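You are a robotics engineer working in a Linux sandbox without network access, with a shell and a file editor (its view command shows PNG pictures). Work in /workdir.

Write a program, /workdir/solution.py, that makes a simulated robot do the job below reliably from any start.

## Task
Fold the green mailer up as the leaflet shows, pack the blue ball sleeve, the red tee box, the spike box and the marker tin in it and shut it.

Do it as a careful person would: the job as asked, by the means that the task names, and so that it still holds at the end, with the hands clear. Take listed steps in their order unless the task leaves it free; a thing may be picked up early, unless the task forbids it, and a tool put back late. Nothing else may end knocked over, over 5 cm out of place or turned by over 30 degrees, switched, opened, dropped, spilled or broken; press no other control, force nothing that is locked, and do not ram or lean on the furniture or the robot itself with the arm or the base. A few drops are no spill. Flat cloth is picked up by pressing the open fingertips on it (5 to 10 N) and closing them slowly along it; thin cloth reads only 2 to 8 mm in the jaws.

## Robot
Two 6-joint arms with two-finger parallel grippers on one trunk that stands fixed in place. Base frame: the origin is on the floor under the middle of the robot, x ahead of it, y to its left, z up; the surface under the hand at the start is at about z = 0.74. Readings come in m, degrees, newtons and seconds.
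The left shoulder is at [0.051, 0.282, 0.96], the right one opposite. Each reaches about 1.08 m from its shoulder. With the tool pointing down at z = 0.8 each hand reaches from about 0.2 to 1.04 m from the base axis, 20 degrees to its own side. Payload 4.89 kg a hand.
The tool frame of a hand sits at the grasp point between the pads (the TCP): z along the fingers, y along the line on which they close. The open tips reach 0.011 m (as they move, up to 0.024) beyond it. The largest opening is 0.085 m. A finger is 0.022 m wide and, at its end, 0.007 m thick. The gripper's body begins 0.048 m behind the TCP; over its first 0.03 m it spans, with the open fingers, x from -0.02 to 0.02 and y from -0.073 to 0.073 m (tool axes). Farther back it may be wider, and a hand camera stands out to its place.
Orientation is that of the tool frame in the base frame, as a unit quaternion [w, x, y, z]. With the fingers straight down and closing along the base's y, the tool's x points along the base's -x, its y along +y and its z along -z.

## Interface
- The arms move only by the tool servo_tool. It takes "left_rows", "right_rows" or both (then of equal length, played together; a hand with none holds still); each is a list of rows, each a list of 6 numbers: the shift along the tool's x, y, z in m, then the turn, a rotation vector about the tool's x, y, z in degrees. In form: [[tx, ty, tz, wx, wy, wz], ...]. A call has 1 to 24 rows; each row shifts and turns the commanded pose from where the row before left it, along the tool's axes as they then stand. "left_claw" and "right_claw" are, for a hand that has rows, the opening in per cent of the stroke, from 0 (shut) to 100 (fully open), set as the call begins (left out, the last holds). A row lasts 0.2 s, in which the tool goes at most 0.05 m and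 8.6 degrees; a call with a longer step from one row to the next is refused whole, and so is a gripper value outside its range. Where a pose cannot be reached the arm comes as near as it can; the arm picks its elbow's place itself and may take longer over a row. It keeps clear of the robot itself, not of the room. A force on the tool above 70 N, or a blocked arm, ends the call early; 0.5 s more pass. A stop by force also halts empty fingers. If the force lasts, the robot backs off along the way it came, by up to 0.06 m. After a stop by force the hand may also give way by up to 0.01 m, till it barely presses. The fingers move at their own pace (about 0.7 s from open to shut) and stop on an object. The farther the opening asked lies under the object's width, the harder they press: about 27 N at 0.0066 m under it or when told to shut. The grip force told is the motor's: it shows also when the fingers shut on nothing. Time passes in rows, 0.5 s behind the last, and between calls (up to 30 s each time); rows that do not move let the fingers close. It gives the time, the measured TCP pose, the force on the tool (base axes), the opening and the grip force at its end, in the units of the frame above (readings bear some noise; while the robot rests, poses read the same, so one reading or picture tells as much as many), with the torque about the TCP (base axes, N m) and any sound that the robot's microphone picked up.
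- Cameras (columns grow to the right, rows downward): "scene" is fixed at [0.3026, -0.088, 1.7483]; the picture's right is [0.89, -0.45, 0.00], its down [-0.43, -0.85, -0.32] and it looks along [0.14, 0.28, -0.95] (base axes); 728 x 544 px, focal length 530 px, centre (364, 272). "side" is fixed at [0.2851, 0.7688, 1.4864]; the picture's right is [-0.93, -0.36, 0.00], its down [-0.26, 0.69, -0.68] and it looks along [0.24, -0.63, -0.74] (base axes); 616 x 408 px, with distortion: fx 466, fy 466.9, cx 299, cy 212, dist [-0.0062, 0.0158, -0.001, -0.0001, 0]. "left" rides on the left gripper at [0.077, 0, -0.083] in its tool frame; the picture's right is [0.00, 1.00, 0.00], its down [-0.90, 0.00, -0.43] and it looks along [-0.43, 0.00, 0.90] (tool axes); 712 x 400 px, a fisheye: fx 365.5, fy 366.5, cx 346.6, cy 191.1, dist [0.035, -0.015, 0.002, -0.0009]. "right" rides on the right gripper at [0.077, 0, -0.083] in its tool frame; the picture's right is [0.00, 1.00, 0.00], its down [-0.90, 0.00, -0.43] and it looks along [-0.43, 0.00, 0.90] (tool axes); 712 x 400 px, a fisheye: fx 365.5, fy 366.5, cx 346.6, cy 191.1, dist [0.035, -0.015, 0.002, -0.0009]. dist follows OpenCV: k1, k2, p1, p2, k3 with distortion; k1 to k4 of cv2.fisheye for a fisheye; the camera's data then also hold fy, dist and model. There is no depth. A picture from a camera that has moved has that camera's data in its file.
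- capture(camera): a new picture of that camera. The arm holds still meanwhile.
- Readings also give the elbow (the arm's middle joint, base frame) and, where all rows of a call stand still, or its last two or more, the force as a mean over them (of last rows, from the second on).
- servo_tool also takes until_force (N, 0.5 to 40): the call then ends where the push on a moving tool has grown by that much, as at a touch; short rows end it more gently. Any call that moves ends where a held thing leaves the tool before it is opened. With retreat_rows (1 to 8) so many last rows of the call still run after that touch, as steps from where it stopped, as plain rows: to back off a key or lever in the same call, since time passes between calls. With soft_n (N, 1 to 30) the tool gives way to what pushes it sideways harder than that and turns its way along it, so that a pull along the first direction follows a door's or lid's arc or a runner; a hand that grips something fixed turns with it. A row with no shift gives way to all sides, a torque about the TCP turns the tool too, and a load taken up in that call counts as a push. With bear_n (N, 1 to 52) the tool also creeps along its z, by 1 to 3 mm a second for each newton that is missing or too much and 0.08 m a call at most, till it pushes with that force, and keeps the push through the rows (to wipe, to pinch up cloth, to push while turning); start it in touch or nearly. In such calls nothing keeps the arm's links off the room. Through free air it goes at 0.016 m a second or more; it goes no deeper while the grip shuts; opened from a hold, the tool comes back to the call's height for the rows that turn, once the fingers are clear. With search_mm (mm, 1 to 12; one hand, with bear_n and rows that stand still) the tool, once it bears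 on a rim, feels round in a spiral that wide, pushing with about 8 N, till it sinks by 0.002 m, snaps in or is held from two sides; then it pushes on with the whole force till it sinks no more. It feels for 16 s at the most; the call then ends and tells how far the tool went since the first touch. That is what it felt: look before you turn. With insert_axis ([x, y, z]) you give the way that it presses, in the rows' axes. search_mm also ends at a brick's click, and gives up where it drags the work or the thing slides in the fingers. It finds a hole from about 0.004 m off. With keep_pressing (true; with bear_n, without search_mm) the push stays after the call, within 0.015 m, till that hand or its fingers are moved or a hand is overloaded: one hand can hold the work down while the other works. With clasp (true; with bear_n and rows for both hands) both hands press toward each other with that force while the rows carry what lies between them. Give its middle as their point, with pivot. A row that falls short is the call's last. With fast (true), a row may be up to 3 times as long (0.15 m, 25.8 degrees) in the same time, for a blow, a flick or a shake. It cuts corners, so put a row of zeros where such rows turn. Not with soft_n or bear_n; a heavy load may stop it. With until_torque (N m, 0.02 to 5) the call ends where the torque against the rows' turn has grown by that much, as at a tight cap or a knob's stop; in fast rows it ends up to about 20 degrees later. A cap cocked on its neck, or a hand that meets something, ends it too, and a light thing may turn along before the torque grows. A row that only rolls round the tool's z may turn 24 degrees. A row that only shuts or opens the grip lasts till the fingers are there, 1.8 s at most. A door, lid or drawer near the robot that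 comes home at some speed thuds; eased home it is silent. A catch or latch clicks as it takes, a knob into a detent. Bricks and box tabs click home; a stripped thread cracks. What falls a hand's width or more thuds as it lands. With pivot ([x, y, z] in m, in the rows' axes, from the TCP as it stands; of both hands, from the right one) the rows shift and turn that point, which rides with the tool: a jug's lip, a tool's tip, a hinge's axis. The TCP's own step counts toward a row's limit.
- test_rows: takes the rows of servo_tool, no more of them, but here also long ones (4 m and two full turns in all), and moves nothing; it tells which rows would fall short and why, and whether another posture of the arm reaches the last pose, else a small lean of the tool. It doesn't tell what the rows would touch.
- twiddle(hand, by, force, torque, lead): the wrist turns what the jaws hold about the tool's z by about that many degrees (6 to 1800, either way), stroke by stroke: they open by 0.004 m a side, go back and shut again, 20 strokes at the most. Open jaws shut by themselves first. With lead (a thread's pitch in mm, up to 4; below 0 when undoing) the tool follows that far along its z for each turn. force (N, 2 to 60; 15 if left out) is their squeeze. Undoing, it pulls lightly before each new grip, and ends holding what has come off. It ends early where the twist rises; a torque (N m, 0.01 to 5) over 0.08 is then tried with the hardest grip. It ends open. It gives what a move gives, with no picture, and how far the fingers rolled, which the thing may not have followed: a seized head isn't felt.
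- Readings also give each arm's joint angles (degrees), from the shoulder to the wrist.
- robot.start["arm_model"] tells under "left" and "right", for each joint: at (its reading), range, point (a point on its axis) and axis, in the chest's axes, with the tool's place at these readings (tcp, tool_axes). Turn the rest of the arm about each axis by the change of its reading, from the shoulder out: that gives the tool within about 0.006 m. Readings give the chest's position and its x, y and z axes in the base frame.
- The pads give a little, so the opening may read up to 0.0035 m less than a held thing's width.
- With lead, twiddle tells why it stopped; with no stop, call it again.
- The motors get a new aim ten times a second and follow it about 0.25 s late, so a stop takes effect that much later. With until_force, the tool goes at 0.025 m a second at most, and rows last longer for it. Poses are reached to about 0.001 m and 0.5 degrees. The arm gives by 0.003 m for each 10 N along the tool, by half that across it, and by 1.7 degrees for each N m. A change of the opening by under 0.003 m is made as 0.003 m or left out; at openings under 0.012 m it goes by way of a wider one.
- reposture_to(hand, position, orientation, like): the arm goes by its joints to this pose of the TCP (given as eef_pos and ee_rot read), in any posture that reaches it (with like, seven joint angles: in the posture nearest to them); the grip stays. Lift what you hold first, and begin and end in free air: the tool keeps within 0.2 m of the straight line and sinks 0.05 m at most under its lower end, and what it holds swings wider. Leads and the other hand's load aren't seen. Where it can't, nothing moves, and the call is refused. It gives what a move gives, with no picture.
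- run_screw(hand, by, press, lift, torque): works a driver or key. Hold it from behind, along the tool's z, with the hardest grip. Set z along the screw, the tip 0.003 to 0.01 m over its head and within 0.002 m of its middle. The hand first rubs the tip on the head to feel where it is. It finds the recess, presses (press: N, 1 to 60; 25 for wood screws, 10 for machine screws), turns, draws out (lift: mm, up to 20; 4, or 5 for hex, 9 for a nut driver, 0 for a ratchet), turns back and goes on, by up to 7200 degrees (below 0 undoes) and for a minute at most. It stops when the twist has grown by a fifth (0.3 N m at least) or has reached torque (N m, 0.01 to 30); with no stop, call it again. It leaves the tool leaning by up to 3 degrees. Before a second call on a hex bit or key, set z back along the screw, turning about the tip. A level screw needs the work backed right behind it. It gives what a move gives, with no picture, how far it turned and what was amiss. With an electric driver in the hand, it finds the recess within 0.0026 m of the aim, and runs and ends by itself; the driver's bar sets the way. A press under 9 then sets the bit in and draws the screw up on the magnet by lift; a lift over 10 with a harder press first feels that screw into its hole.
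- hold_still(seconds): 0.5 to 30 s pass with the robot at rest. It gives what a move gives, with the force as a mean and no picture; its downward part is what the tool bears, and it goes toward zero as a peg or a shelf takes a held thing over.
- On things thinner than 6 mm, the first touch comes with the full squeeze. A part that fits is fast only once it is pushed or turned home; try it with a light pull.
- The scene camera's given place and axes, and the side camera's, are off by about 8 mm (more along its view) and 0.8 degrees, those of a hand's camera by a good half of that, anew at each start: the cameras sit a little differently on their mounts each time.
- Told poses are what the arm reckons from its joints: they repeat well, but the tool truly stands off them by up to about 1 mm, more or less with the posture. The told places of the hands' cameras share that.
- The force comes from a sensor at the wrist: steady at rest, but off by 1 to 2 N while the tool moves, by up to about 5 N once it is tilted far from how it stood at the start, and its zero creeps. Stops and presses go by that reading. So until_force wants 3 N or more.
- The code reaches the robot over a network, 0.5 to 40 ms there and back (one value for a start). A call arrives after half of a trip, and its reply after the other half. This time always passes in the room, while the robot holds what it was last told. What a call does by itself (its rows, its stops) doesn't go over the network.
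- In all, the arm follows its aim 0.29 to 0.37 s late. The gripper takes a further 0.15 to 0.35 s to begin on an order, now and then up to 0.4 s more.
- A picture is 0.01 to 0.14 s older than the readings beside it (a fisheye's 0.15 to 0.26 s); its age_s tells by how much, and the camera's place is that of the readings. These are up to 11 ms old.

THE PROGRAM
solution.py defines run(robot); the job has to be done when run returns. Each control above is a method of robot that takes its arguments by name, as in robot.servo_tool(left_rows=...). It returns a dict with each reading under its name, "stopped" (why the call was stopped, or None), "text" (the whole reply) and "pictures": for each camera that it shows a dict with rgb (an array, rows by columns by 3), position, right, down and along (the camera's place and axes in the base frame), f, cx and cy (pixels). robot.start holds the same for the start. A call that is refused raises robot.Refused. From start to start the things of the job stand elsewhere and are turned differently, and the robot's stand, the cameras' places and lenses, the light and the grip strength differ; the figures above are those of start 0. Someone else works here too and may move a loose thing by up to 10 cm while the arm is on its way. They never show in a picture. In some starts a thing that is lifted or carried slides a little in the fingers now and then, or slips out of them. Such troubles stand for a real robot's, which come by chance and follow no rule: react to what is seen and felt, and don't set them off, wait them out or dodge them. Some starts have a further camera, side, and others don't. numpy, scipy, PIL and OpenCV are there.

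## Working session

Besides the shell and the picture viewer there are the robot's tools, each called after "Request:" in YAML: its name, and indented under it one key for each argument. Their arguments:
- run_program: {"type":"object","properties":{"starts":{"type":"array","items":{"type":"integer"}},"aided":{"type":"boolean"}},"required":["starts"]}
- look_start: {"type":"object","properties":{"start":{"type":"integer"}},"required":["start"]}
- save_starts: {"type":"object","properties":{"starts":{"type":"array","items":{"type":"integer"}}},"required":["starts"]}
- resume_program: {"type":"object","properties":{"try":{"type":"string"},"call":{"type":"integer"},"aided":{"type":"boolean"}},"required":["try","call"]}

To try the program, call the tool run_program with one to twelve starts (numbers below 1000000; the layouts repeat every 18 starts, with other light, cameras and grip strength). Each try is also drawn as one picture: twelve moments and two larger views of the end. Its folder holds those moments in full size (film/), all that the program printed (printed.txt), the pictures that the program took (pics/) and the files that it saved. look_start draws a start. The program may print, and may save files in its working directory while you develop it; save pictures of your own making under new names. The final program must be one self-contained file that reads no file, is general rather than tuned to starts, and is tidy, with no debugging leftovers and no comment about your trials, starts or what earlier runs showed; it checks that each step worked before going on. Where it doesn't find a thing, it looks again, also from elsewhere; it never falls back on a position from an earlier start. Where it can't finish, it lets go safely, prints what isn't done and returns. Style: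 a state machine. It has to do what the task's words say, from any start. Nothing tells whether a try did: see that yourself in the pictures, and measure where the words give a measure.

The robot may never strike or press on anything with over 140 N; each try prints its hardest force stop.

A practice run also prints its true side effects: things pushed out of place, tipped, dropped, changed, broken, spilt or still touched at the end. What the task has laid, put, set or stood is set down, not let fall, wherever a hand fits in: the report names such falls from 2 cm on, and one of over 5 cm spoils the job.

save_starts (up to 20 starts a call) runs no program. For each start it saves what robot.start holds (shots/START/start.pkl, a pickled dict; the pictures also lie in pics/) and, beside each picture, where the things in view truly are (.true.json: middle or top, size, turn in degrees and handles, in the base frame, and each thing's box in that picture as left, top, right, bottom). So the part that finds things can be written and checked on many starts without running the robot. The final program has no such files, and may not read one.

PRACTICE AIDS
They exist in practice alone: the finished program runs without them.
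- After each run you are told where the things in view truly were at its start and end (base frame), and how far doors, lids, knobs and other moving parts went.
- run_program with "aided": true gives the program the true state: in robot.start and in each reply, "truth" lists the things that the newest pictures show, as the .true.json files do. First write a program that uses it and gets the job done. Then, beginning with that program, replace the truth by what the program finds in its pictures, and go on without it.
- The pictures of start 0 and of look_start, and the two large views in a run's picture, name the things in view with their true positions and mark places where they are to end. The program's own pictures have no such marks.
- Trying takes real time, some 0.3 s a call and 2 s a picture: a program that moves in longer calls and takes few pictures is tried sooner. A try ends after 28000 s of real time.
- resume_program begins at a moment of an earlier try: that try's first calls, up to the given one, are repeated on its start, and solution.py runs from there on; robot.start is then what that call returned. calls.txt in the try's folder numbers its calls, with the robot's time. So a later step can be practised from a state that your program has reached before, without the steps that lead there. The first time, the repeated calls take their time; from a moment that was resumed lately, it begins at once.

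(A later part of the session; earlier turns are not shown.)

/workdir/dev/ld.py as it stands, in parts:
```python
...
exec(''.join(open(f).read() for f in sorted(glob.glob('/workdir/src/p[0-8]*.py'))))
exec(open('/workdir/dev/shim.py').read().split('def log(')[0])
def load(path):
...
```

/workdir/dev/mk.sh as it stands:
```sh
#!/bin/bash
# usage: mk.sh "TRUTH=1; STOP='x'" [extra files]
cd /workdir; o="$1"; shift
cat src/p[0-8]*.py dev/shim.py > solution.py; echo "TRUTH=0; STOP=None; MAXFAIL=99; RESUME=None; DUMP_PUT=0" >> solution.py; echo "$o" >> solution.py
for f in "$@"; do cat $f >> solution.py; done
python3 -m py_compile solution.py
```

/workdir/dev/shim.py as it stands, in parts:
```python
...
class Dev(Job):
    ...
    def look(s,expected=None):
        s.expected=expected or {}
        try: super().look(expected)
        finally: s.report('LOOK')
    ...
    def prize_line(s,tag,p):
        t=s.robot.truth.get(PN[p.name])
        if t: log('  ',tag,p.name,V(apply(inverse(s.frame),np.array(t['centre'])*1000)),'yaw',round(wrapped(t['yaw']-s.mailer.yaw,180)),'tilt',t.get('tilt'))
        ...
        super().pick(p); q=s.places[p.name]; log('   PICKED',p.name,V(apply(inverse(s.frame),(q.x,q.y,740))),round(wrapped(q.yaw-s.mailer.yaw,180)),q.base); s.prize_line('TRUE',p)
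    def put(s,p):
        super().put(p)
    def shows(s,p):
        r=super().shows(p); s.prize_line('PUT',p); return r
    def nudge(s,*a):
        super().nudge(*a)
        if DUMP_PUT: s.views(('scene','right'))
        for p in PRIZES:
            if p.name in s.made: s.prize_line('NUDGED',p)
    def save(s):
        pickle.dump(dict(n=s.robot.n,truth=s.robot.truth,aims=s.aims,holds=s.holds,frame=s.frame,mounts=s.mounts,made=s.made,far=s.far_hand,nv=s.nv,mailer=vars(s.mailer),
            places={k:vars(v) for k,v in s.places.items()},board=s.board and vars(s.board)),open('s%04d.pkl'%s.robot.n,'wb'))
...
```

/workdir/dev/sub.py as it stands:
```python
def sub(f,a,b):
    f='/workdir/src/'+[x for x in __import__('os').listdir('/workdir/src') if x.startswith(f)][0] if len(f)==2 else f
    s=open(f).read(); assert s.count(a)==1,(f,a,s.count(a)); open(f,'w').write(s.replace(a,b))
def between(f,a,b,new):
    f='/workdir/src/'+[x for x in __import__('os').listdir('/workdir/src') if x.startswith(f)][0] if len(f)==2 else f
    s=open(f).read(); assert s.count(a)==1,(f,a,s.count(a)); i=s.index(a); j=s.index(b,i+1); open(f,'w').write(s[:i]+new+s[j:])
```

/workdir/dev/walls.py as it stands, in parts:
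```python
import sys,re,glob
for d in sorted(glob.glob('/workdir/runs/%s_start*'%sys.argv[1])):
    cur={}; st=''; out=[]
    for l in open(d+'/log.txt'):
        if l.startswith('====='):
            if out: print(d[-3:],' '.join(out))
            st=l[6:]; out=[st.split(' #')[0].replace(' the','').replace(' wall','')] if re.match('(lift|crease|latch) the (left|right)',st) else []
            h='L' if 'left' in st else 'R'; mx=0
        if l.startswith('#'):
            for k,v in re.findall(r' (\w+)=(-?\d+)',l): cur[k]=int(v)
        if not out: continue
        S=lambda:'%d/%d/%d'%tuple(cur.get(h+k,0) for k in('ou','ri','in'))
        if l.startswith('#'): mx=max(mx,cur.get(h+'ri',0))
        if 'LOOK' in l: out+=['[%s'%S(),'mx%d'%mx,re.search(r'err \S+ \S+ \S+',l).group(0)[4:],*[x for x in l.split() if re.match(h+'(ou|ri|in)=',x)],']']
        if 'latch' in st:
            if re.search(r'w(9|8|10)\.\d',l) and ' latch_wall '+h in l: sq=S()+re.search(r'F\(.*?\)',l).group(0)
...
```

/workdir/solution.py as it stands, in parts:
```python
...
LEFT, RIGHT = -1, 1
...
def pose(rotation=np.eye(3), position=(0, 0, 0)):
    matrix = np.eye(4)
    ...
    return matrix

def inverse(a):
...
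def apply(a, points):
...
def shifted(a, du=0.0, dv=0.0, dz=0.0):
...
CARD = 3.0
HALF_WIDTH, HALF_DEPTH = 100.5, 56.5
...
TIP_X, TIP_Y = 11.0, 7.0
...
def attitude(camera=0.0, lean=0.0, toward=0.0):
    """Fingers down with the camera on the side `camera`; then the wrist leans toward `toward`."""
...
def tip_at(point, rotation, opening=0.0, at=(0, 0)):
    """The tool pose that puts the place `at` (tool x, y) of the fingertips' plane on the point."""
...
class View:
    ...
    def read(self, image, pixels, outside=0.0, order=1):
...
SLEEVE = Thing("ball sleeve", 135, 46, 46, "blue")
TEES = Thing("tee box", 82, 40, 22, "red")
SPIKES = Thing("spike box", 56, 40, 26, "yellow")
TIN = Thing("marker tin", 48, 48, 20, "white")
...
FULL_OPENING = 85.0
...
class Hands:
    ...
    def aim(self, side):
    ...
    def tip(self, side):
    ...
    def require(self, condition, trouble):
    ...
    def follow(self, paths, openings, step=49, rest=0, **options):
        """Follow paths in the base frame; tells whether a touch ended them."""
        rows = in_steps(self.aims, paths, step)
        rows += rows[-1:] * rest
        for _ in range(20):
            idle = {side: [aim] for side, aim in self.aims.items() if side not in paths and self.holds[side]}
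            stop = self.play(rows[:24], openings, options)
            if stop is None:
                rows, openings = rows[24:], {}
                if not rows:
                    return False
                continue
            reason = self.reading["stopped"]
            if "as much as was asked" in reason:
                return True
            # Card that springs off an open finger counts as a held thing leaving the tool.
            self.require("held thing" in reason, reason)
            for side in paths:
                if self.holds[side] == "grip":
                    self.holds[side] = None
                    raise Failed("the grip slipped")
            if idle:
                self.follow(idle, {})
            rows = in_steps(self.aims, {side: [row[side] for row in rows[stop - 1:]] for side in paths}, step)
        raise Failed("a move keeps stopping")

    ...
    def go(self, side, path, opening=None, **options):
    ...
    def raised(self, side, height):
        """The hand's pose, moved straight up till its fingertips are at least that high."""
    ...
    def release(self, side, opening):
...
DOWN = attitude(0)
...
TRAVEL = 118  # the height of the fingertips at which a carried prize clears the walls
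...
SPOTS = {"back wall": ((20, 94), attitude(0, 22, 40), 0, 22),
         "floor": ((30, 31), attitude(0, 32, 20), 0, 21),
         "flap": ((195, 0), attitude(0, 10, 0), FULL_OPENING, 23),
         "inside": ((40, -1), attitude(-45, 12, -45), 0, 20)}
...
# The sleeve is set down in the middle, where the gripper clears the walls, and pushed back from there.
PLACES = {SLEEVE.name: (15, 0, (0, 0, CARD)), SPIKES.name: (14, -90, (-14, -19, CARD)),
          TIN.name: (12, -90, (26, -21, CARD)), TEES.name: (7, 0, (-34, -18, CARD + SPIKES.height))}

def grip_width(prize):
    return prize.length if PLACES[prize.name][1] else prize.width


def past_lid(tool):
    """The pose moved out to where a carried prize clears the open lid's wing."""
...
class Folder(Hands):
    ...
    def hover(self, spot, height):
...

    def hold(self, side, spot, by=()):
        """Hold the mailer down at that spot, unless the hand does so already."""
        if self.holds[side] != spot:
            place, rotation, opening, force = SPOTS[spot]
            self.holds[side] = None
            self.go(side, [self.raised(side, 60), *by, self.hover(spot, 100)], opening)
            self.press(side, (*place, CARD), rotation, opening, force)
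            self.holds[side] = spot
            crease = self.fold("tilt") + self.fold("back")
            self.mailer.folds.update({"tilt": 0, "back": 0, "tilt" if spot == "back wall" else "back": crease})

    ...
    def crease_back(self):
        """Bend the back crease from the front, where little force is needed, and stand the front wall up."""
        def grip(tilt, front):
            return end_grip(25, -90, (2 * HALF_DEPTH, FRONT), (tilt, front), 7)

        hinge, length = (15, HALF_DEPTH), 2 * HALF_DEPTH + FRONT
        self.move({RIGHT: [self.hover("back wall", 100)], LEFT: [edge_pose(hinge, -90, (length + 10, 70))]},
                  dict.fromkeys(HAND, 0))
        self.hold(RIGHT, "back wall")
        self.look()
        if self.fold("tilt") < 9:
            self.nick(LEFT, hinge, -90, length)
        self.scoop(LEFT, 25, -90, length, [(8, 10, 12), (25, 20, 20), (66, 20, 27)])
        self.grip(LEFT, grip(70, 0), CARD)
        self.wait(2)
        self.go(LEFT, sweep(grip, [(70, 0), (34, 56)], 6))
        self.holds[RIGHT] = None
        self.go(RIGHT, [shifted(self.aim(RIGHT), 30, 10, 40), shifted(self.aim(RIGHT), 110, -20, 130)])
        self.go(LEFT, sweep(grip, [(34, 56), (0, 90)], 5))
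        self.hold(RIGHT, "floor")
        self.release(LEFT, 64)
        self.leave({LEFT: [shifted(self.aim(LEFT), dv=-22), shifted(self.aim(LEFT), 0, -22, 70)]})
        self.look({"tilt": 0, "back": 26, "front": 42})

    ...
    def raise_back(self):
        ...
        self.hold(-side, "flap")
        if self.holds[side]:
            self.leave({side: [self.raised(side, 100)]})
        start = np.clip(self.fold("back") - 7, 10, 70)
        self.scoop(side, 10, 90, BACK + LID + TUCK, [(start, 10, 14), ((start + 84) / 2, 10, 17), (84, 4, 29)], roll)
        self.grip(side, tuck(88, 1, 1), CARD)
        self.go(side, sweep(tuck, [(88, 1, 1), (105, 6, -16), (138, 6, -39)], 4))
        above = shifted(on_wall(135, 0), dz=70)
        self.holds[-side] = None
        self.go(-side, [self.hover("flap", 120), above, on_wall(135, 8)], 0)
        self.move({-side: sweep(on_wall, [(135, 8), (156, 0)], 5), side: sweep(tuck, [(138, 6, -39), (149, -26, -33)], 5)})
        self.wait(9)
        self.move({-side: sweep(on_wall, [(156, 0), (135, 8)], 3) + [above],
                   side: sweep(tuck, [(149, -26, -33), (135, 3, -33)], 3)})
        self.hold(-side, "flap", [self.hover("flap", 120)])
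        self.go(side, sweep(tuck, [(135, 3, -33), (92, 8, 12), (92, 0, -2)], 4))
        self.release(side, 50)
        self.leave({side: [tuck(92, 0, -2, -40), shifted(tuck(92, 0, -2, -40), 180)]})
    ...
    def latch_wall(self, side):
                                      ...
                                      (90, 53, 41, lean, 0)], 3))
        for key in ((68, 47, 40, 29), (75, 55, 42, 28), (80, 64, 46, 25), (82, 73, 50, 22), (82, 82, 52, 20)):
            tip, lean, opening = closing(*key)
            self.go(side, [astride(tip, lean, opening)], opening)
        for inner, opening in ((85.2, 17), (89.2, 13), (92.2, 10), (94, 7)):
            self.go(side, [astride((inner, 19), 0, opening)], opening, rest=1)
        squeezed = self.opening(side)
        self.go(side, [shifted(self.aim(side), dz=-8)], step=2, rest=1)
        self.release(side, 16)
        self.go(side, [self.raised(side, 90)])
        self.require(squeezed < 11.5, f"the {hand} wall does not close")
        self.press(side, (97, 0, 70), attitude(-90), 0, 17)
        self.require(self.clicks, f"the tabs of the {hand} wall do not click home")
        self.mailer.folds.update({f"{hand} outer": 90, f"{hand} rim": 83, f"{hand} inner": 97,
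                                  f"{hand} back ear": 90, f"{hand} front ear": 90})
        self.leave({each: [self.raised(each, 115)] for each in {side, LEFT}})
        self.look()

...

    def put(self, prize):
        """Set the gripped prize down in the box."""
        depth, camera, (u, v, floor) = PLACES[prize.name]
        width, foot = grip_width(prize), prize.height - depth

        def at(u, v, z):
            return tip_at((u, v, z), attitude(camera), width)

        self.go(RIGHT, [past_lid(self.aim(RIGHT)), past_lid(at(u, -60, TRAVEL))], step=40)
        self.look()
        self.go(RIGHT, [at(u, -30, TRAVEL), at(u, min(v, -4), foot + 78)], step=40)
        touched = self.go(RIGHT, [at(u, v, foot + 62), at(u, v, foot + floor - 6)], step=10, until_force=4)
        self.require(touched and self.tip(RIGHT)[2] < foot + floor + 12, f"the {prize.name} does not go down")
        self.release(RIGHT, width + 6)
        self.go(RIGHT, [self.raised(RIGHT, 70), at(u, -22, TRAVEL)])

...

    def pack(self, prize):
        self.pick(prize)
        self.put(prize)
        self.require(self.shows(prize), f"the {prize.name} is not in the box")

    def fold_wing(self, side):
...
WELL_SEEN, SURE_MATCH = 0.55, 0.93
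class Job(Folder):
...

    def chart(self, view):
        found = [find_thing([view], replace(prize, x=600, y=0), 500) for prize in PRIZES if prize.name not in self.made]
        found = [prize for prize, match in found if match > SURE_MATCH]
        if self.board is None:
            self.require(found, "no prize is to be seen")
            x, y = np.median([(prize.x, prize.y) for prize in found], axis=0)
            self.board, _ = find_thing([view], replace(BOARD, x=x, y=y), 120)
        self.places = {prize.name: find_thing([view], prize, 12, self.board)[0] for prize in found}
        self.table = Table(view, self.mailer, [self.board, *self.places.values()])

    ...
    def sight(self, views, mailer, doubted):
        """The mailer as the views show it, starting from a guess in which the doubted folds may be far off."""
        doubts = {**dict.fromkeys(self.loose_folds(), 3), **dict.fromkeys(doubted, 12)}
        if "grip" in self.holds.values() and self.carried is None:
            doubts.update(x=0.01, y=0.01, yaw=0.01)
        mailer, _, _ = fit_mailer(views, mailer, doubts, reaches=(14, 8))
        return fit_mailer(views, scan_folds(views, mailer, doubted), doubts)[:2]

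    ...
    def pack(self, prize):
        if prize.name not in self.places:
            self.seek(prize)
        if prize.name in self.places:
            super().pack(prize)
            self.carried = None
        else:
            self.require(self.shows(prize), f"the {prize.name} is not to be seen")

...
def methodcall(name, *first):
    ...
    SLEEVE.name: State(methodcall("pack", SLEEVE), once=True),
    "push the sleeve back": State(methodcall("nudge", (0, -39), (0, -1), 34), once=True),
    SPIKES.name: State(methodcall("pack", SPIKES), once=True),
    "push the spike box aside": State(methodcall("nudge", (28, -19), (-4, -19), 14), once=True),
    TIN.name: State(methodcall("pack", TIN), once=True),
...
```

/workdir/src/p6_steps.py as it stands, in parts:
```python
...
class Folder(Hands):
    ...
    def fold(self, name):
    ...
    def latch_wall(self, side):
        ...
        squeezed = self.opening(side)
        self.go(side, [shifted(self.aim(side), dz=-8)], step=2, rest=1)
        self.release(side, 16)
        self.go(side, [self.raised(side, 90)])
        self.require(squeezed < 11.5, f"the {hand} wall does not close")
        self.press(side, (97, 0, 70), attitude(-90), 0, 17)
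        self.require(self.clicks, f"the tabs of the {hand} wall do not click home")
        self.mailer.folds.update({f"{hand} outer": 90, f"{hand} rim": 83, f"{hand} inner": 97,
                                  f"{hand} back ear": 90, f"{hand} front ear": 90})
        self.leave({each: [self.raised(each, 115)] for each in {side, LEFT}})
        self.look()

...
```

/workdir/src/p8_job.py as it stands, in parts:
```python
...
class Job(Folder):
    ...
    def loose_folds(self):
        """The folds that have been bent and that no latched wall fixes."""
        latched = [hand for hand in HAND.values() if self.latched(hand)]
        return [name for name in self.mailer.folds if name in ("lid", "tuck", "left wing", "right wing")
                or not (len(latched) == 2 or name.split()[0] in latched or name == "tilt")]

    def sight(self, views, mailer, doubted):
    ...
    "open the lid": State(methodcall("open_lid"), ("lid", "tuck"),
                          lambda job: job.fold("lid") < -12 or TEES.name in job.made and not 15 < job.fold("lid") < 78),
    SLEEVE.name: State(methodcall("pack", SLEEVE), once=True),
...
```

```bash
cd /workdir; awk '/===== push the sleeve/{p=1} p' runs/063_start121/log.txt | cut -c1-175 | head -24; for s in 124 120; do grep -A3 "===== raise the front wall" runs/063_start$s/log.txt | cut -c1-130 | grep -v "^--\|^!!"; done; awk '/===== raise the back/{p=1} p' runs/063_start118/log.txt | cut -c1-290 | head -12; grep "CARRY\|mounts" runs/063_start118/log.txt | cut -c1-100
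```

```text
===== push the sleeve back #348 t544
#349 t548 nudge R(0.3 -39.3 74.9) F(-0.4 1.0 0.6) w0.0 | 1 -0 1 y0 t0
#350 t550 nudge R(0.5 -39.5 34.1) F(-0.3 0.9 0.7) w0.0 | 1 -0 1 y0 t0
#351 t552 nudge R(0.8 -1.2 33.9) F(-0.4 0.8 0.2) w0.0 | 2 32 1 y0 t0
#352 t553 nudge R(-0.1 -19.7 110.1) F(-0.9 0.6 0.2) w0.0 | 2 25 1 y0 t0
   NUDGED ball sleeve (0.6 28.1 26.0) yaw 0 tilt 0
===== spike box #352 t553
#353 t556 pick R(342.6 83.1 123.2) F(-1.0 1.3 0.1) w74.4 | 2 25 1 y0 t0
#354 t557 pick R(342.7 83.2 123.5) F(-0.5 0.8 0.0) w74.4 | 2 25 1 y0 t0
#358 t559 pick R(343.1 82.6 65.7) F(-0.4 1.1 0.9) w74.4 | 2 25 1 y0 t0
#359 t561 pick R(343.3 82.5 26.5) F(-0.3 1.0 0.2) w74.4 | 2 25 1 y0 t0
#360 t563 grip R(343.4 82.4 21.8) F(-0.6 1.2 0.5) w56.4 | 2 25 1 y0 t0
#361 t565 pick R(343.2 82.4 118.2) F(-0.8 0.2 -0.6) w56.4 | 2 25 1 y0 t0 (l3)
   PICKED spike box (342.8 82.6 0.0) 36 9
   TRUE spike box (344.2 82.4 118.0) yaw 35 tilt 0
#362 t567 put R(240.4 -60.1 117.6) F(0.2 0.7 0.0) w56.4 | 2 25 1 y0 t0 (l3)
   LOOK v30 err (-1.1 0.6 -0.2) seen 0.90 ba=83/89 li=-13/-25 tu=43/53
!! spike box: the mailer has been moved
===== RECOVER spike box
#367 t570 let_go R(343.2 55.5 118.3) F(-1.0 0.9 -0.3) w56.4 | 1 -1 1 y-0 t0 (l3)
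#368 t575 let_go R(342.5 55.7 21.8) F(-0.7 1.6 1.0) w56.4 | 1 -1 1 y-0 t0 (l3) stopped in row 11 (right hand): the force on the tool changed by as much as was asked; the comma
#369 t576 as_far_as_possible L(205.4 -15.0 180.0) F(-2.4 -0.4 0.4) w85.3 | 1 -1 1 y-0 t0
#370 t578 release R(342.7 55.7 28.3) F(-0.5 1.0 -0.5) w78.8 | 1 -1 1 y-0 t0
#371 t579 as_far_as_possible R(343.0 55.1 73.0) F(-0.5 0.6 0.2) w78.8 | 1 -1 1 y-0 t0
===== raise the front wall #72 t88
#73 t94 raise_front L(29.9 -31.2 38.8) F(-0.2 -5.8 2.9) w0.0 fr=136 Lfrea=-2 Rfrea=-2 Rou=0 | 2 -2 1 y-0 t0 (r21)
#74 t95 raise_front L(30.3 -21.9 30.5) F(-0.1 -10.6 16.7) w0.0 fr=147 Lfrea=-25 Rfrea=-25 | 0 2 1 y-1 t0 (r19)
#75 t96 raise_front R(32.0 29.6 9.8) F(-0.7 1.8 2.3) w4.8 fr=145 | -0 5 1 y-1 t0 (l7) stopped in row 2 (right hand): the force on 
===== raise the front wall #89 t111
#90 t114 hold R(30.4 31.9 100.3) F(-1.0 -0.8 -0.8) w0.0 | 1 7 30 y0 t30
#91 t115 press R(30.9 31.4 13.9) F(-0.9 -0.5 -0.7) w0.0 | 2 -2 2 y0 t1
#92 t116 press R(31.4 32.2 8.2) F(1.1 0.0 12.6) w0.0 | 2 -2 1 y0 t0
===== raise the front wall #111 t141
#112 t144 hold R(30.6 31.1 101.0) F(-0.5 -0.1 -1.0) w0.0 | 2 7 29 y0 t29
#113 t146 press R(30.0 30.6 14.8) F(-1.1 -0.5 -0.9) w0.0 ba=28 | 2 -1 4 y0 t3
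#114 t147 press R(30.1 30.7 8.1) F(1.4 0.5 9.1) w0.0 | 2 -1 1 y0 t0
===== raise the front wall #133 t171
#134 t174 hold R(29.8 30.7 98.8) F(-0.7 -0.3 -0.8) w0.0 | 2 7 29 y0 t29
#135 t176 press R(29.9 30.2 12.8) F(-1.1 -0.4 -0.8) w0.0 | 2 -1 2 y0 t0
#136 t177 press R(29.5 30.1 8.1) F(1.2 0.6 12.5) w0.0 | 1 -0 1 y0 t0
===== raise the front wall #73 t89
#74 t95 raise_front L(30.2 -29.7 38.6) F(1.0 -4.0 2.6) w0.0 fr=135 | -0 3 1 y-1 t0 (r22)
#75 t96 raise_front L(30.5 -21.3 30.1) F(2.8 -12.8 18.6) w0.0 fr=147 Lfrea=-25 Rfrea=-25 | -0 4 1 y-1 t0 (r21)
#76 t97 raise_front R(32.2 33.9 10.1) F(0.5 2.5 6.2) w36.7 fr=142 Lfrea=-18 Rfrea=-18 | 1 10 1 y-3 t0 (l6) stopped in row 2 (right
===== raise the front wall #90 t112
#91 t115 hold R(29.9 29.9 98.6) F(-0.8 0.3 1.6) w0.0 | 0 9 29 y0 t29
#92 t116 press R(30.5 29.9 12.6) F(-0.4 0.9 1.5) w0.0 ba=27 | 0 1 5 y0 t4
#93 t118 press R(30.3 29.9 7.9) F(1.9 -2.8 18.0) w0.0 | 0 1 1 y0 t0
===== raise the front wall #109 t140
#110 t143 hold R(28.9 30.0 99.0) F(-0.3 0.7 1.7) w0.0 | -0 8 29 y0 t28
#111 t144 press R(28.7 30.4 13.4) F(-0.2 1.0 1.5) w0.0 | -0 1 4 y0 t2
#112 t146 press R(28.8 30.3 8.1) F(1.4 -2.0 16.6) w0.0 | -0 1 1 y0 t0
===== raise the front wall #130 t169
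#131 t172 hold R(30.4 29.9 100.6) F(-0.2 0.4 1.2) w0.0 | -0 8 28 y0 t28
#132 t173 press R(29.6 30.5 14.6) F(-0.5 0.8 1.2) w0.0 | -1 1 4 y0 t3
#133 t175 press R(29.5 30.6 8.1) F(0.7 -1.3 12.7) w0.0 | -1 1 1 y0 t0
===== raise the back wall #137 t180
#138 t183 scoop L(16.1 244.6 153.0) F(-1.0 0.5 0.7) w64.0 | -1 -1 2 y-0 t0 (r23) left hand out of reach, approached as far as the arm can: row 7 (row 7: joint 3 at its end (1 is at the shoulder); short by 0.013 m and 1.0 degrees)
!! raise the back wall: a pose is out of reach
===== RECOVER raise the back wall
#139 t184 as_far_as_possible L(16.3 244.3 158.4) F(-1.3 0.3 0.5) w64.0 | -1 -1 2 y-0 t0 (r23) left hand out of reach, approached as far as the arm can: row 1 (row 1: joint 3 at its end (1 is at the shoulder); short by 0.04 m and 0.0 degrees)
#140 t185 as_far_as_possible L(15.8 243.3 167.9) F(-1.2 0.3 0.3) w64.0 | -1 -1 2 y-0 t0 (r22) left hand out of reach, approached as far as the arm can: row 1 (row 1: joint 3 at its end (1 is at the shoulder); short by 0.031 m and 0.0 degrees)
#141 t186 as_far_as_possible L(87.4 241.5 166.5) F(-1.3 0.5 0.9) w64.0 | -1 -1 2 y-0 t0 (r23) left hand out of reach, approached as far as the arm can: row 2 (row 2: joint 3 at its end (1 is at the shoulder); short by 0.024 m and 0.0 degrees)
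#142 t188 as_far_as_possible L(204.1 -15.8 180.8) F(0.4 1.5 1.1) w84.8 | -1 -1 2 y-0 t0 (r22)
#143 t189 as_far_as_possible R(202.1 -0.5 38.3) F(-0.4 -0.6 0.7) w85.3 | -1 4 21 y1 t20
#144 t191 as_far_as_possible R(202.0 -0.3 151.1) F(-0.7 -0.3 0.3) w85.3 | -1 7 28 y1 t27
#145 t191 as_far_as_possible R(204.6 -0.8 150.6) F(-0.5 -0.5 0.5) w85.3 | -1 7 28 y1 t27
#146 t193 as_far_as_possible R(204.9 -14.7 179.8) F(-0.8 -0.7 1.6) w85.3 | -1 7 28 y1 t27
   mounts {'scene': '(1.8 -1.0 6.1 0.2 -0.2 -0.0)', 'left': '(-5.6 -0.2 4.2 -0.3 0.2 -0.2)', 'right'
   CARRY to 595 225 -100 far -1
```

```bash
cd /workdir; python3 dev/walls.py 063 | sort -k2,3 -s | grep latch | cut -c1-200;  awk '/===== latch the right/{p=1} p' runs/063_start122/log.txt | cut -c1-150 | grep -v "latch_wall L" | head -19; for d in runs/06[13]_start*; do awk '/^===== (ball|spike box|marker|tee)/{n=$2} /put R.*changed by/{gsub(/\)/,"",$6); printf "%s %s  ", n,$6} END{print ""}' $d/log.txt; done | grep .
```

```text
116 latch left sq 89/80/100F(-2.7 -0.2 12.5) rel 89/80/100 click@release [89/80/100 mx90 (-0.2 -1.4 0.1) ]
119 latch left click@latch_wall sq 88/81/100F(-1.5 -1.0 4.6) rel 88/81/97 [88/86/94 mx98 (0.3 -1.2 -0.1) ]
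120 latch left click@latch_wall sq 89/80/99F(0.6 -0.8 7.1) rel 89/80/99 [89/86/93 mx96 (0.3 -1.6 0.1) ]
121 latch left sq 90/72/109F(-2.0 -2.3 15.9) rel 90/72/106 click@press [90/81/98 mx84 (0.1 0.4 0.0) ]
122 latch left click@latch_wall sq 89/81/100F(-0.7 0.2 12.5) rel 89/81/100 [89/81/100 mx85 (0.3 0.8 0.3) ]
123 latch left click@latch_wall sq 90/80/101F(-0.7 -2.9 15.2) rel 90/80/99 [90/83/96 mx96 (-0.3 1.3 0.0) ]
124 latch left click@latch_wall sq 90/80/100F(-1.6 -2.5 15.0) rel 90/80/100 [90/85/94 mx85 (0.2 1.3 -0.1) ]
125 latch left click@latch_wall sq 89/81/100F(-0.4 -0.6 9.2) rel 89/81/100 [89/86/93 mx98 (1.0 -1.8 0.0) ]
116 latch right click@latch_wall sq 89/81/100F(2.2 -0.3 10.0) rel 89/81/98 [89/86/93 mx99 (-1.7 -0.7 -0.1) ]
119 latch right click@latch_wall sq 90/80/102F(0.3 0.1 7.5) rel 90/80/99 [90/82/97 mx93 (1.1 -0.9 -0.0) ]
120 latch right click@latch_wall sq 89/80/100F(1.8 -0.5 9.1) rel 89/80/100 [89/86/93 mx98 (0.4 -1.7 0.2) ]
121 latch right click@latch_wall sq 90/80/101F(8.5 0.8 19.3) rel 90/80/101 [90/84/96 mx97 (-1.7 0.7 -0.0) ]
122 latch right sq 90/72/109F(-2.0 -2.3 15.9) rel 90/73/99 FAIL
122 latch right click@latch_wall sq 89/81/100F(2.8 -0.8 18.3) rel 89/81/100 [89/83/96 mx83 (-2.2 1.2 -0.2) ]
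123 latch right click@latch_wall sq 90/80/100F(3.9 -1.3 16.4) rel 90/80/100 [90/84/95 mx96 (-1.6 1.3 0.1) ]
124 latch right click@latch_wall sq 89/80/100F(2.3 -0.4 12.5) rel 89/80/100 [89/84/96 mx92 (-0.5 1.5 0.1) ]
125 latch right click@latch_wall sq 90/81/100F(0.5 -0.3 9.5) rel 90/81/100 [90/86/94 mx98 (-0.0 -1.2 -0.3) ]
===== latch the right wall #247 t378
#248 t384 latch_wall R(148.2 0.3 73.5) F(1.7 2.4 0.5) w64.0 | 3 -2 1 y-0 t0 (l19)
#249 t386 latch_wall R(80.3 -0.0 50.1) F(5.7 2.3 4.2) w64.9 Rou=90 Rri=55 | 3 -2 1 y-0 t0 (l18)
#250 t388 latch_wall R(81.7 0.1 39.7) F(5.2 1.0 -0.9) w52.4 Rri=69 Rin=47 | 3 -2 1 y-0 t0 (l18)
#251 t389 latch_wall R(83.6 -0.1 35.1) F(4.2 0.3 0.9) w45.1 Rri=78 Rin=50 | 3 -2 1 y-0 t0 (l18)
#252 t390 latch_wall R(85.8 0.0 29.3) F(0.4 0.7 0.3) w38.7 Rri=86 Rin=55 | 2 -1 1 y-0 t0 stopped in row 2 (right hand): the held thing left the tool; 
#254 t392 latch_wall R(85.1 -0.0 29.6) F(4.4 0.2 0.1) w39.6 | 2 -1 1 y-0 t0 (l18)
#255 t393 latch_wall R(88.5 0.2 25.5) F(8.4 1.3 5.3) w31.7 Rri=90 Rin=61 | 2 -1 1 y-0 t0 (l19)
#256 t395 latch_wall R(91.8 -0.1 23.1) F(7.9 0.2 6.0) w25.3 Rri=96 Rin=64 | 2 -1 1 y-0 t0 (l19)
#257 t397 latch_wall R(93.8 0.1 23.2) F(6.7 2.2 9.4) w22.9 Rbaea=90 Rfrea=91 Rri=92 Rin=72 | 2 -1 1 y-0 t0 (l19)
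#258 t398 latch_wall R(95.0 0.0 23.3) F(4.8 0.3 8.0) w20.5 Rri=85 Rin=82 | 2 -1 1 y-0 t0 (l20)
#259 t400 latch_wall R(96.2 -0.1 23.1) F(4.8 -0.2 8.2) w18.0 Rri=79 Rin=90 | 2 -1 1 y-0 t0 (l19)
#260 t401 latch_wall R(96.5 -0.1 23.2) F(3.0 -0.1 7.7) w17.6 | 2 -1 1 y-0 t0 (l19)
#261 t403 latch_wall R(96.6 -0.1 23.0) F(8.5 0.5 26.4) w16.1 Rri=73 Rin=99 | 2 -1 1 y-0 t0 (l19)
#262 t405 release R(96.7 -0.4 11.6) F(-0.5 -1.1 -0.6) w18.0 | 3 -2 1 y-0 t0 (l19)
#263 t406 latch_wall R(96.5 0.8 71.9) F(-1.8 -0.6 5.0) w16.5 Rou=52 Rri=50 Rin=69 | 4 -2 1 y-0 t0 (l9) stopped in row 2 (right hand): the held thing l
#265 t407 latch_wall R(99.6 -0.5 75.5) F(-0.1 0.1 -0.6) w16.1 Rri=52 Rin=64 | 4 -2 1 y-0 t0 (l21)
!! latch the right wall: the right wall does not close
===== RECOVER latch the right wall
ball 31.4  
ball 33.6  spike 15.7  marker 11.3  tee 44.7  
ball 32.8  spike 16.0  marker 11.8  tee 44.8  
ball 37.9  spike 15.1  marker 12.7  tee 43.6  
ball 34.3  spike 15.8  marker 12.1  tee 44.3  
ball 34.9  spike 14.7  marker 11.8  tee 44.7  
ball 33.8  spike 15.1  marker 11.4  
ball 34.4  spike 13.8  marker 10.7  
ball 38.3  spike 14.6  marker 10.7  
ball 33.9  spike 60.2  spike 60.6  spike 61.3  
ball 34.9  spike 15.4  marker 12.0  tee 49.0  
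ball 34.7  spike 15.9  marker 10.8  tee 49.0  
ball 33.4  spike 14.4  marker 10.7  tee 47.5  
ball 34.4  spike 14.6  marker 11.4  tee 44.2  
```

```bash
cd /workdir; cat > /tmp/e.py <<'E'
exec(open('/workdir/dev/sub.py').read())
sub('p6','''    def hold(self, side, spot, by=()):''','''    def lift_off(self, side):
        """Stop holding the mailer down; the fingers may move only once they are off the card."""
        if self.holds[side] in SPOTS:
            self.holds[side] = None
            self.go(side, [self.raised(side, 30) @ pose(position=(0, 0, -15))])

    def hold(self, side, spot, by=()):''')
sub('p6','''            self.holds[side] = None
            self.go(side, [self.raised(side, 60), *by''','''            self.lift_off(side)
            self.go(side, [self.raised(side, 60), *by''')
sub('p6','''        self.holds[RIGHT] = None
        self.go(RIGHT, [self.hover("floor", 90), self.hover("flap", 100)], FULL_OPENING)
''','''        self.lift_off(RIGHT)
        self.go(RIGHT, [self.hover("floor", 90)])
        self.go(RIGHT, [self.hover("flap", 100)], FULL_OPENING)
''')
sub('p6','''        self.holds[-side] = None
        self.go(-side, [self.hover("flap", 120), above''','''        self.lift_off(-side)
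        self.go(-side, [self.hover("flap", 120), above''')
sub('p6','''        self.release(side, 16)
''','''        self.release(side, squeezed + 7)
''')
between('p6','PLACES = {','\n\ndef grip_width','''PLACES = {SLEEVE.name: (18, 0, (0, -3, CARD)), SPIKES.name: (19, -90, (-14, -19, CARD)),
          TIN.name: (15, -90, (26, -21, CARD)), TEES.name: (15, 0, (-34, -21, CARD + SPIKES.height))}
''')
sub('p6','''        self.go(RIGHT, [past_lid(self.aim(RIGHT)), past_lid(at(u, -60, TRAVEL))], step=40)
        self.look()
        self.go(RIGHT, [at(u, -30, TRAVEL), at(u, min(v, -4), foot + 78)], step=40)
''','''        self.go(RIGHT, [past_lid(self.aim(RIGHT)), past_lid(at(u, -60, TRAVEL)), at(u, -30, TRAVEL),
                        at(u, min(v, -4), foot + 78)], step=40)
''')
sub('p6','foot + floor + 12,','foot + floor + 16,')
between('p6','    def nudge(','    def pack(','''    def come_down(self, tool):
        """Lower the shut fingers beside a prize in the box."""
        self.go(RIGHT, [shifted(tool, dz=TRAVEL - tool[2, 3]), shifted(tool, dz=95 - tool[2, 3])], 0)
        self.require(not self.go(RIGHT, [tool], step=10, until_force=6), "there is no room for the fingers")

    def push_sleeve(self):
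        """Spread the fingers between the front wall and the sleeve, so that the box cannot slide along."""
        def at(opening, height=34):
            return tip_at((0, min(-53.5 + TIP_Y + opening / 2, -22.5), height), DOWN, opening)

        self.come_down(tip_at((0, -41, 34), DOWN))
        for opening in (16, 27, 38, 48):
            self.go(RIGHT, [at(opening)], opening, rest=1)
        self.release(RIGHT, 38)
        self.go(RIGHT, [at(48, TRAVEL)])
        self.look()

    def push_spikes(self):
        def at(u, height=14):
            return tip_at((u, -19, height), attitude(-90, 3, -90))

        self.come_down(at(28))
        self.go(RIGHT, [at(-4)], step=8, rest=1)
        self.go(RIGHT, [at(12), at(12, TRAVEL)])
        self.look()

''')
sub('p6','''        self.put(prize)
        self.require(self.shows''','''        self.put(prize)
        self.look()
        self.require(self.shows''')
sub('p8','methodcall("nudge", (0, -39), (0, -1), 34)','methodcall("push_sleeve")')
sub('p8','methodcall("nudge", (28, -19), (-4, -19), 14)','methodcall("push_spikes")')
sub('p8','''            super().pack(prize)
            self.carried = None
''','''            super().pack(prize)
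''')
sub('p8','''    def pack(self, prize):''','''    def put(self, prize):
        super().put(prize)
        self.carried = None

    def pack(self, prize):''')
sub('p8','''self.holds.values() and self.carried is None:''','''self.holds.values():''')
sub('p8','''        found = [prize for prize, match in found if match > SURE_MATCH]
''','''        found = [prize for prize, match in found if match > SURE_MATCH and self.outside(prize)]
''')
sub('p8','''    def chart(self, view):''','''    def outside(self, prize):
        u, v, _ = apply(inverse(self.frame), (prize.x, prize.y, 0))
        return abs(u) > HALF_WIDTH or abs(v) > HALF_DEPTH

    def chart(self, view):''')
sub('p8','''            self.holds[side] = None
            if self.tip(side)[0] < 170''','''            self.holds[side] = None
            if self.tip(side)[0] < 170''')
between('/workdir/dev/shim.py','    def nudge(s,*a):','    def save(s):','''    def push_sleeve(s):
        super().push_sleeve(); s.prize_line('NUDGED',SLEEVE)
    def push_spikes(s):
        super().push_spikes(); s.prize_line('NUDGED',SLEEVE); s.prize_line('NUDGED',SPIKES)
''')
sub('/workdir/dev/shim.py','''    def put(s,p):
        super().put(p)
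''','')
E
python3 /tmp/e.py; grep "===== ball" runs/063_start121/log.txt runs/063_start120/log.txt; dev/mk.sh "TRUTH=0; MAXFAIL=2; STOP='fold the right wing'; RESUME=('063_start121',$(grep '===== ball' runs/063_start121/log.txt | head -1 | sed 's/.*#\([0-9]*\).*/\1/'))"; tail -1 solution.py
```

```text
runs/063_start121/log.txt:===== ball sleeve #327 t517
runs/063_start120/log.txt:===== ball sleeve #386 t583
TRUTH=0; MAXFAIL=2; STOP='fold the right wing'; RESUME=('063_start121',327)
```

Request:
resume_program:
  try: "063_start121"
  call: 327
  aided: true

```text
start 121: the program ran to its end; ended at 647 s after 100 calls; force stops 0; side effects: none; picture: runs/064_start121/film.png
truly, at the start (base frame, m): green mailer middle [0.419, 0.223, 0.741], turned -110.0 degrees; blue ball sleeve middle [0.458, -0.159, 0.772], turned -93.0 degrees; green mailer inside top [0.423, 0.222, 0.743], turned -110.0 degrees; red tee box middle [0.38, -0.155, 0.76], turned -93.0 degrees; spike box middle [0.306, -0.106, 0.762], turned -93.0 degrees; marker tin middle [0.3, -0.197, 0.759], turned -93.0 degrees; green mailer left back ear middle [0.544, 0.309, 0.741], turned to 0.0 degrees (shut 90.0, open 0.0); green mailer left lid wing middle [0.625, 0.271, 0.741], turned to 0.0 degrees (shut 90.0, open 0.0); green mailer back wall middle [0.504, 0.193, 0.741], turned to -0.0 degrees (shut 90.0, open 0.0); green mailer lid middle [0.587, 0.163, 0.741], turned to -0.0 degrees (shut 90.0, open 0.0); green mailer left outer wall middle [0.464, 0.35, 0.741], turned to -0.0 degrees (shut 90.0, open 0.0); green mailer tuck flap middle [0.667, 0.135, 0.741], turned to -0.0 degrees (shut 90.0, open 0.0); green mailer left wall top middle [0.476, 0.385, 0.741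], turned to 0.0 degrees (shut 90.0, open 0.0); prize goods board middle [0.38, -0.155, 0.744], turned -93.0 degrees; green mailer left inner wall middle [0.488, 0.419, 0.741], turned to 0.0 degrees (shut 90.0, open 0.0); green mailer right lid wing middle [0.549, 0.056, 0.741], turned to 0.0 degrees (shut 90.0, open 0.0)
truly, at the end (base frame, m): green mailer middle [0.454, 0.217, 0.741], turned -127.0 degrees; blue ball sleeve middle [0.478, 0.197, 0.766], turned -127.0 degrees; green mailer inside top [0.457, 0.214, 0.743], turned -127.0 degrees; red tee box middle [0.458, 0.255, 0.78], turned -126.0 degrees; spike box middle [0.464, 0.263, 0.756], turned -126.0 degrees; marker tin middle [0.423, 0.209, 0.753], turned -93.0 degrees; green mailer left wall top middle [0.513, 0.294, 0.809], turned to 80.6 degrees (shut 90.0, open 0.0); green mailer lid middle [0.519, 0.167, 0.858], turned to -25.3 degrees (shut 90.0, open 0.0); green mailer front wall middle [0.408, 0.251, 0.775], turned to 88.9 degrees (shut 90.0, open 0.0); green mailer left inner wall middle [0.511, 0.291, 0.777], turned to 98.7 degrees (shut 90.0, open 0.0); green mailer left front ear middle [0.487, 0.314, 0.774], turned to 89.5 degrees (shut 90.0, open 0.0); green mailer left outer wall middle [0.515, 0.297, 0.775], turned to 89.6 degrees (shut 90.0, open 0.0); green mailer tuck flap middle [0.527, 0.161, 0.933], turned to 53.8 degrees (shut 90.0, open 0.0); green mailer left lid wing middle [0.588, 0.258, 0.858], turned to 0.0 degrees (shut 90.0, open 0.0); green mailer left back ear middle [0.538, 0.275, 0.774], turned to 89.5 degrees (shut 90.0, open 0.0); green mailer back wall middle [0.499, 0.182, 0.775], turned to 89.1 degrees (shut 90.0, open 0.0)
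truly, parts that move: green mailer left back ear turns from 90 (shut) to 0 (open) degrees: 0 at the start, -12.8 to 152.3 on the way, 89.5 at the end; green mailer left lid wing turns from 90 (shut) to 0 (open) degrees: 0 at the start, 0 to 0.1 on the way, 0 at the end; green mailer back wall turns from 90 (shut) to 0 (open) degrees: -0 at the start, -0 to 148.3 on the way, 89.1 at the end; green mailer lid turns from 90 (shut) to 0 (open) degrees: -0 at the start, -47.5 to 11.3 on the way, -25.3 at the end; green mailer left outer wall turns from 90 (shut) to 0 (open) degrees: -0 at the start, -0.3 to 90.2 on the way, 89.6 at the end; green mailer tuck flap turns from 90 (shut) to 0 (open) degrees: -0 at the start, -38.3 to 93.7 on the way, 53.8 at the end; green mailer left wall top turns from 90 (shut) to 0 (open) degrees: 0 at the start, -0.4 to 84.1 on the way, 80.6 at the end; green mailer left inner wall turns from 90 (shut) to 0 (open) degrees: 0 at the start, -0.1 to 110 on the way, 98.7 at the end
```

```bash
cd /workdir; cut -c1-140 runs/064*/log.txt | grep -v "pick R\|PICKED\|TRUE"
```

```text
===== ball sleeve #327 t517
#335 t528 grip R(290.1 235.6 36.8) F(-0.4 1.2 0.5) w45.2 | 2 -0 1 y0 t0
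#337 t533 put R(0.5 -3.5 105.5) F(-0.8 1.0 -0.9) w45.2 ba=89 fr=89 Rri=84 Rin=96 | 2 -0 1 y0 t0
#338 t537 put R(0.1 -2.4 30.8) F(-0.4 1.3 1.2) w45.2 Rou=90 | 2 -0 1 y0 t0 stopped in row 9 (right hand): the force on the tool changed by a
#339 t539 release R(0.1 -2.4 32.1) F(-0.5 1.3 0.5) w52.5 | 2 -0 1 y0 t0
#340 t540 put R(0.2 -22.3 119.2) F(-0.6 0.8 -0.2) w52.5 Rfrea=90 | 2 -0 1 y0 t0
   LOOK v27 err (-0.0 -0.2 -0.6) seen 0.81 ba=83/89 li=-13/-25 tu=41/53
#345 t542 shows R(0.1 -22.3 118.9) F(-0.5 0.8 0.2) w52.5 | -0 0 1 y0 t0
   PUT ball sleeve (-0.2 -1.2 26.0) yaw 0 tilt 0
===== push the sleeve back #347 t543
#348 t545 come_down R(0.4 -41.7 70.9) F(-0.5 0.8 0.5) w0.0 | -0 0 1 y0 t0
#349 t547 come_down R(0.5 -41.4 33.5) F(-0.7 0.9 -0.2) w0.0 | -0 0 1 y0 t0
#350 t549 push_sleeve R(-0.1 -39.0 33.3) F(-0.6 0.6 -0.1) w16.1 | 0 -5 1 y0 t0
#351 t551 push_sleeve R(0.4 -33.8 33.7) F(-0.4 -0.2 0.3) w26.8 | 0 -5 1 y1 t0
#352 t552 push_sleeve R(0.2 -28.4 34.1) F(-0.7 0.2 0.6) w37.7 | -1 -4 1 y0 t0
#353 t553 push_sleeve R(-0.2 -22.8 34.5) F(-0.1 0.3 2.5) w48.9 fr=87 | -1 -0 1 y0 t0
#354 t555 release R(0.2 -23.1 32.2) F(-0.5 0.2 -0.2) w37.7 fr=89 | -0 0 1 y0 t0
#355 t556 push_sleeve R(0.3 -22.8 116.2) F(-0.0 2.0 0.0) w37.7 | -0 0 1 y0 t0
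   LOOK v29 err (0.0 0.0 -0.4) seen 0.82 ba=83/89 li=-13/-24 tu=40/53
   NUDGED ball sleeve (0.7 31.9 26.0) yaw 0 tilt 0
===== spike box #359 t557
#367 t568 grip R(341.9 84.1 15.7) F(-0.5 0.5 0.1) w55.9 | 1 -0 1 y0 t0
#369 t573 put R(-14.4 -19.4 84.7) F(-0.5 0.9 0.3) w55.9 | 1 -0 1 y0 t0
#370 t577 put R(-14.3 -19.4 9.3) F(-1.6 0.7 1.4) w55.9 | 1 -0 1 y0 t0 stopped in row 9 (right hand): the force on the tool changed by as muc
#371 t579 release R(-14.2 -19.5 10.6) F(-1.1 0.6 0.2) w61.6 | 1 -0 1 y0 t0
#372 t580 put R(-13.1 -22.3 119.6) F(-0.4 1.1 -0.3) w61.6 | 1 -0 1 y0 t0
   LOOK v31 err (-1.0 1.1 0.2) seen 0.84 ba=83/89 li=-14/-26 tu=41/54
#377 t583 shows R(-12.8 -22.3 119.4) F(-0.9 1.1 0.0) w61.6 | 2 -1 1 y-0 t0
   PUT spike box (-13.0 -20.0 16.0) yaw 0 tilt 0
===== push the spike box aside #379 t584
#380 t585 come_down R(28.5 -19.6 71.0) F(-0.2 1.0 0.4) w0.0 Rbaea=90 | 2 -1 1 y-0 t0
#381 t588 come_down R(28.6 -19.6 14.0) F(-0.8 0.8 0.1) w0.0 | 2 -1 1 y-0 t0
#382 t590 push_spikes R(-3.4 -19.3 13.7) F(-0.2 0.7 0.1) w0.0 | -1 -1 1 y-0 t0
#383 t592 push_spikes R(12.7 -19.7 118.3) F(-1.0 0.9 -0.2) w0.0 | -1 -1 1 y-0 t0
   LOOK v33 err (-1.0 -0.0 -0.6) seen 0.75 ba=83/89 li=-14/-26 tu=40/54
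   NUDGED ball sleeve (2.0 31.9 26.0) yaw 0 tilt 0
   NUDGED spike box (-42.0 -20.6 16.0) yaw 2 tilt 0
===== marker tin #387 t592
#395 t604 grip R(418.6 134.6 13.8) F(-0.8 0.7 0.2) w47.6 | 0 0 1 y0 t0
#397 t609 put R(25.9 -21.4 83.2) F(-0.4 1.5 0.4) w47.6 | 0 0 1 y0 t0
#398 t613 put R(25.9 -21.1 7.6) F(-1.1 0.9 1.1) w47.6 | 0 0 1 y0 t0 stopped in row 9 (right hand): the force on the tool changed by as much 
#399 t615 release R(25.9 -21.1 8.8) F(-1.2 0.5 0.5) w54.1 | 0 0 1 y0 t0
#400 t617 put R(26.3 -22.0 119.5) F(-1.0 0.2 0.0) w54.1 | 0 0 1 y0 t0
   LOOK v35 err (-0.6 1.6 0.5) seen 0.80 ba=83/89 li=-14/-26 tu=43/54
#405 t619 shows R(26.9 -22.1 119.0) F(-1.1 0.2 0.3) w54.1 | -0 -2 1 y-1 t0
   PUT marker tin (25.0 -21.4 13.0) yaw 34 tilt 0
===== tee box #407 t620
#415 t633 grip R(339.0 164.8 16.4) F(-0.5 1.0 0.5) w39.3 | -0 -2 1 y-1 t0
#417 t638 put R(-34.2 -21.6 85.8) F(-1.2 -0.2 0.3) w39.3 | -0 -2 1 y-1 t0
#418 t641 put R(-33.9 -21.8 43.1) F(-1.3 0.5 0.9) w39.3 | -0 -2 1 y-1 t0 stopped in row 6 (right hand): the force on the tool changed by as 
#419 t643 release R(-33.8 -21.6 43.8) F(-0.5 0.7 -0.1) w45.5 | -0 -2 1 y-1 t0
#420 t644 put R(-33.4 -21.7 118.7) F(-0.7 1.3 -0.6) w46.0 | -0 -2 1 y0 t0
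   LOOK v38 err (-0.3 0.2 -0.2) seen 0.82 ba=83/89 li=-13/-25 tu=41/54
#425 t646 shows R(-34.1 -21.2 118.7) F(-0.7 1.6 -0.2) w46.0 | -0 -0 1 y1 t0
   PUT tee box (-32.6 -20.2 40.0) yaw 2 tilt 0
===== fold the right wing #427 t647
END t647
```

```bash
cd /workdir; cat > /tmp/e.py <<'E'
exec(open('/workdir/dev/sub.py').read())
sub('p6','(-34, -21, CARD + SPIKES.height)','(-34, -20, CARD + SPIKES.height)')
sub('p6','''f"{hand} back ear": 90, f"{hand} front ear": 90})''','''f"{hand} back ear": 90, f"{hand} front ear": 90, "front": 89, "back": 89})''')
sub('p6','''-53.5 + TIP_Y + opening / 2, -22.5)''','''-49 + TIP_Y + opening / 2, -22)''')
sub('p6','''for opening in (16, 27, 38, 48):''','''for opening in (16, 27, 38, 46):''')
sub('p6','''self.release(RIGHT, 38)
        self.go(RIGHT, [at(48, TRAVEL)])''','''self.release(RIGHT, 36)
        self.go(RIGHT, [at(46, TRAVEL)])''')
sub('p8','job.fold("lid") < -12 or','job.fold("lid") < -10 or')
sub('p8','''        return [name for name in self.mailer.folds if name in ("lid", "tuck", "left wing", "right wing")
                or not (len(latched) == 2 or name.split()[0] in latched or name == "tilt")]
''','''        fixed = {"tilt", *latched, *(("front", "back") if latched else ())}
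        return [name for name in self.mailer.folds if name.endswith("wing") or name.split()[0] not in fixed]
''')
E
python3 /tmp/e.py; dev/mk.sh "TRUTH=0; MAXFAIL=4"
```

```text
(no output)
```

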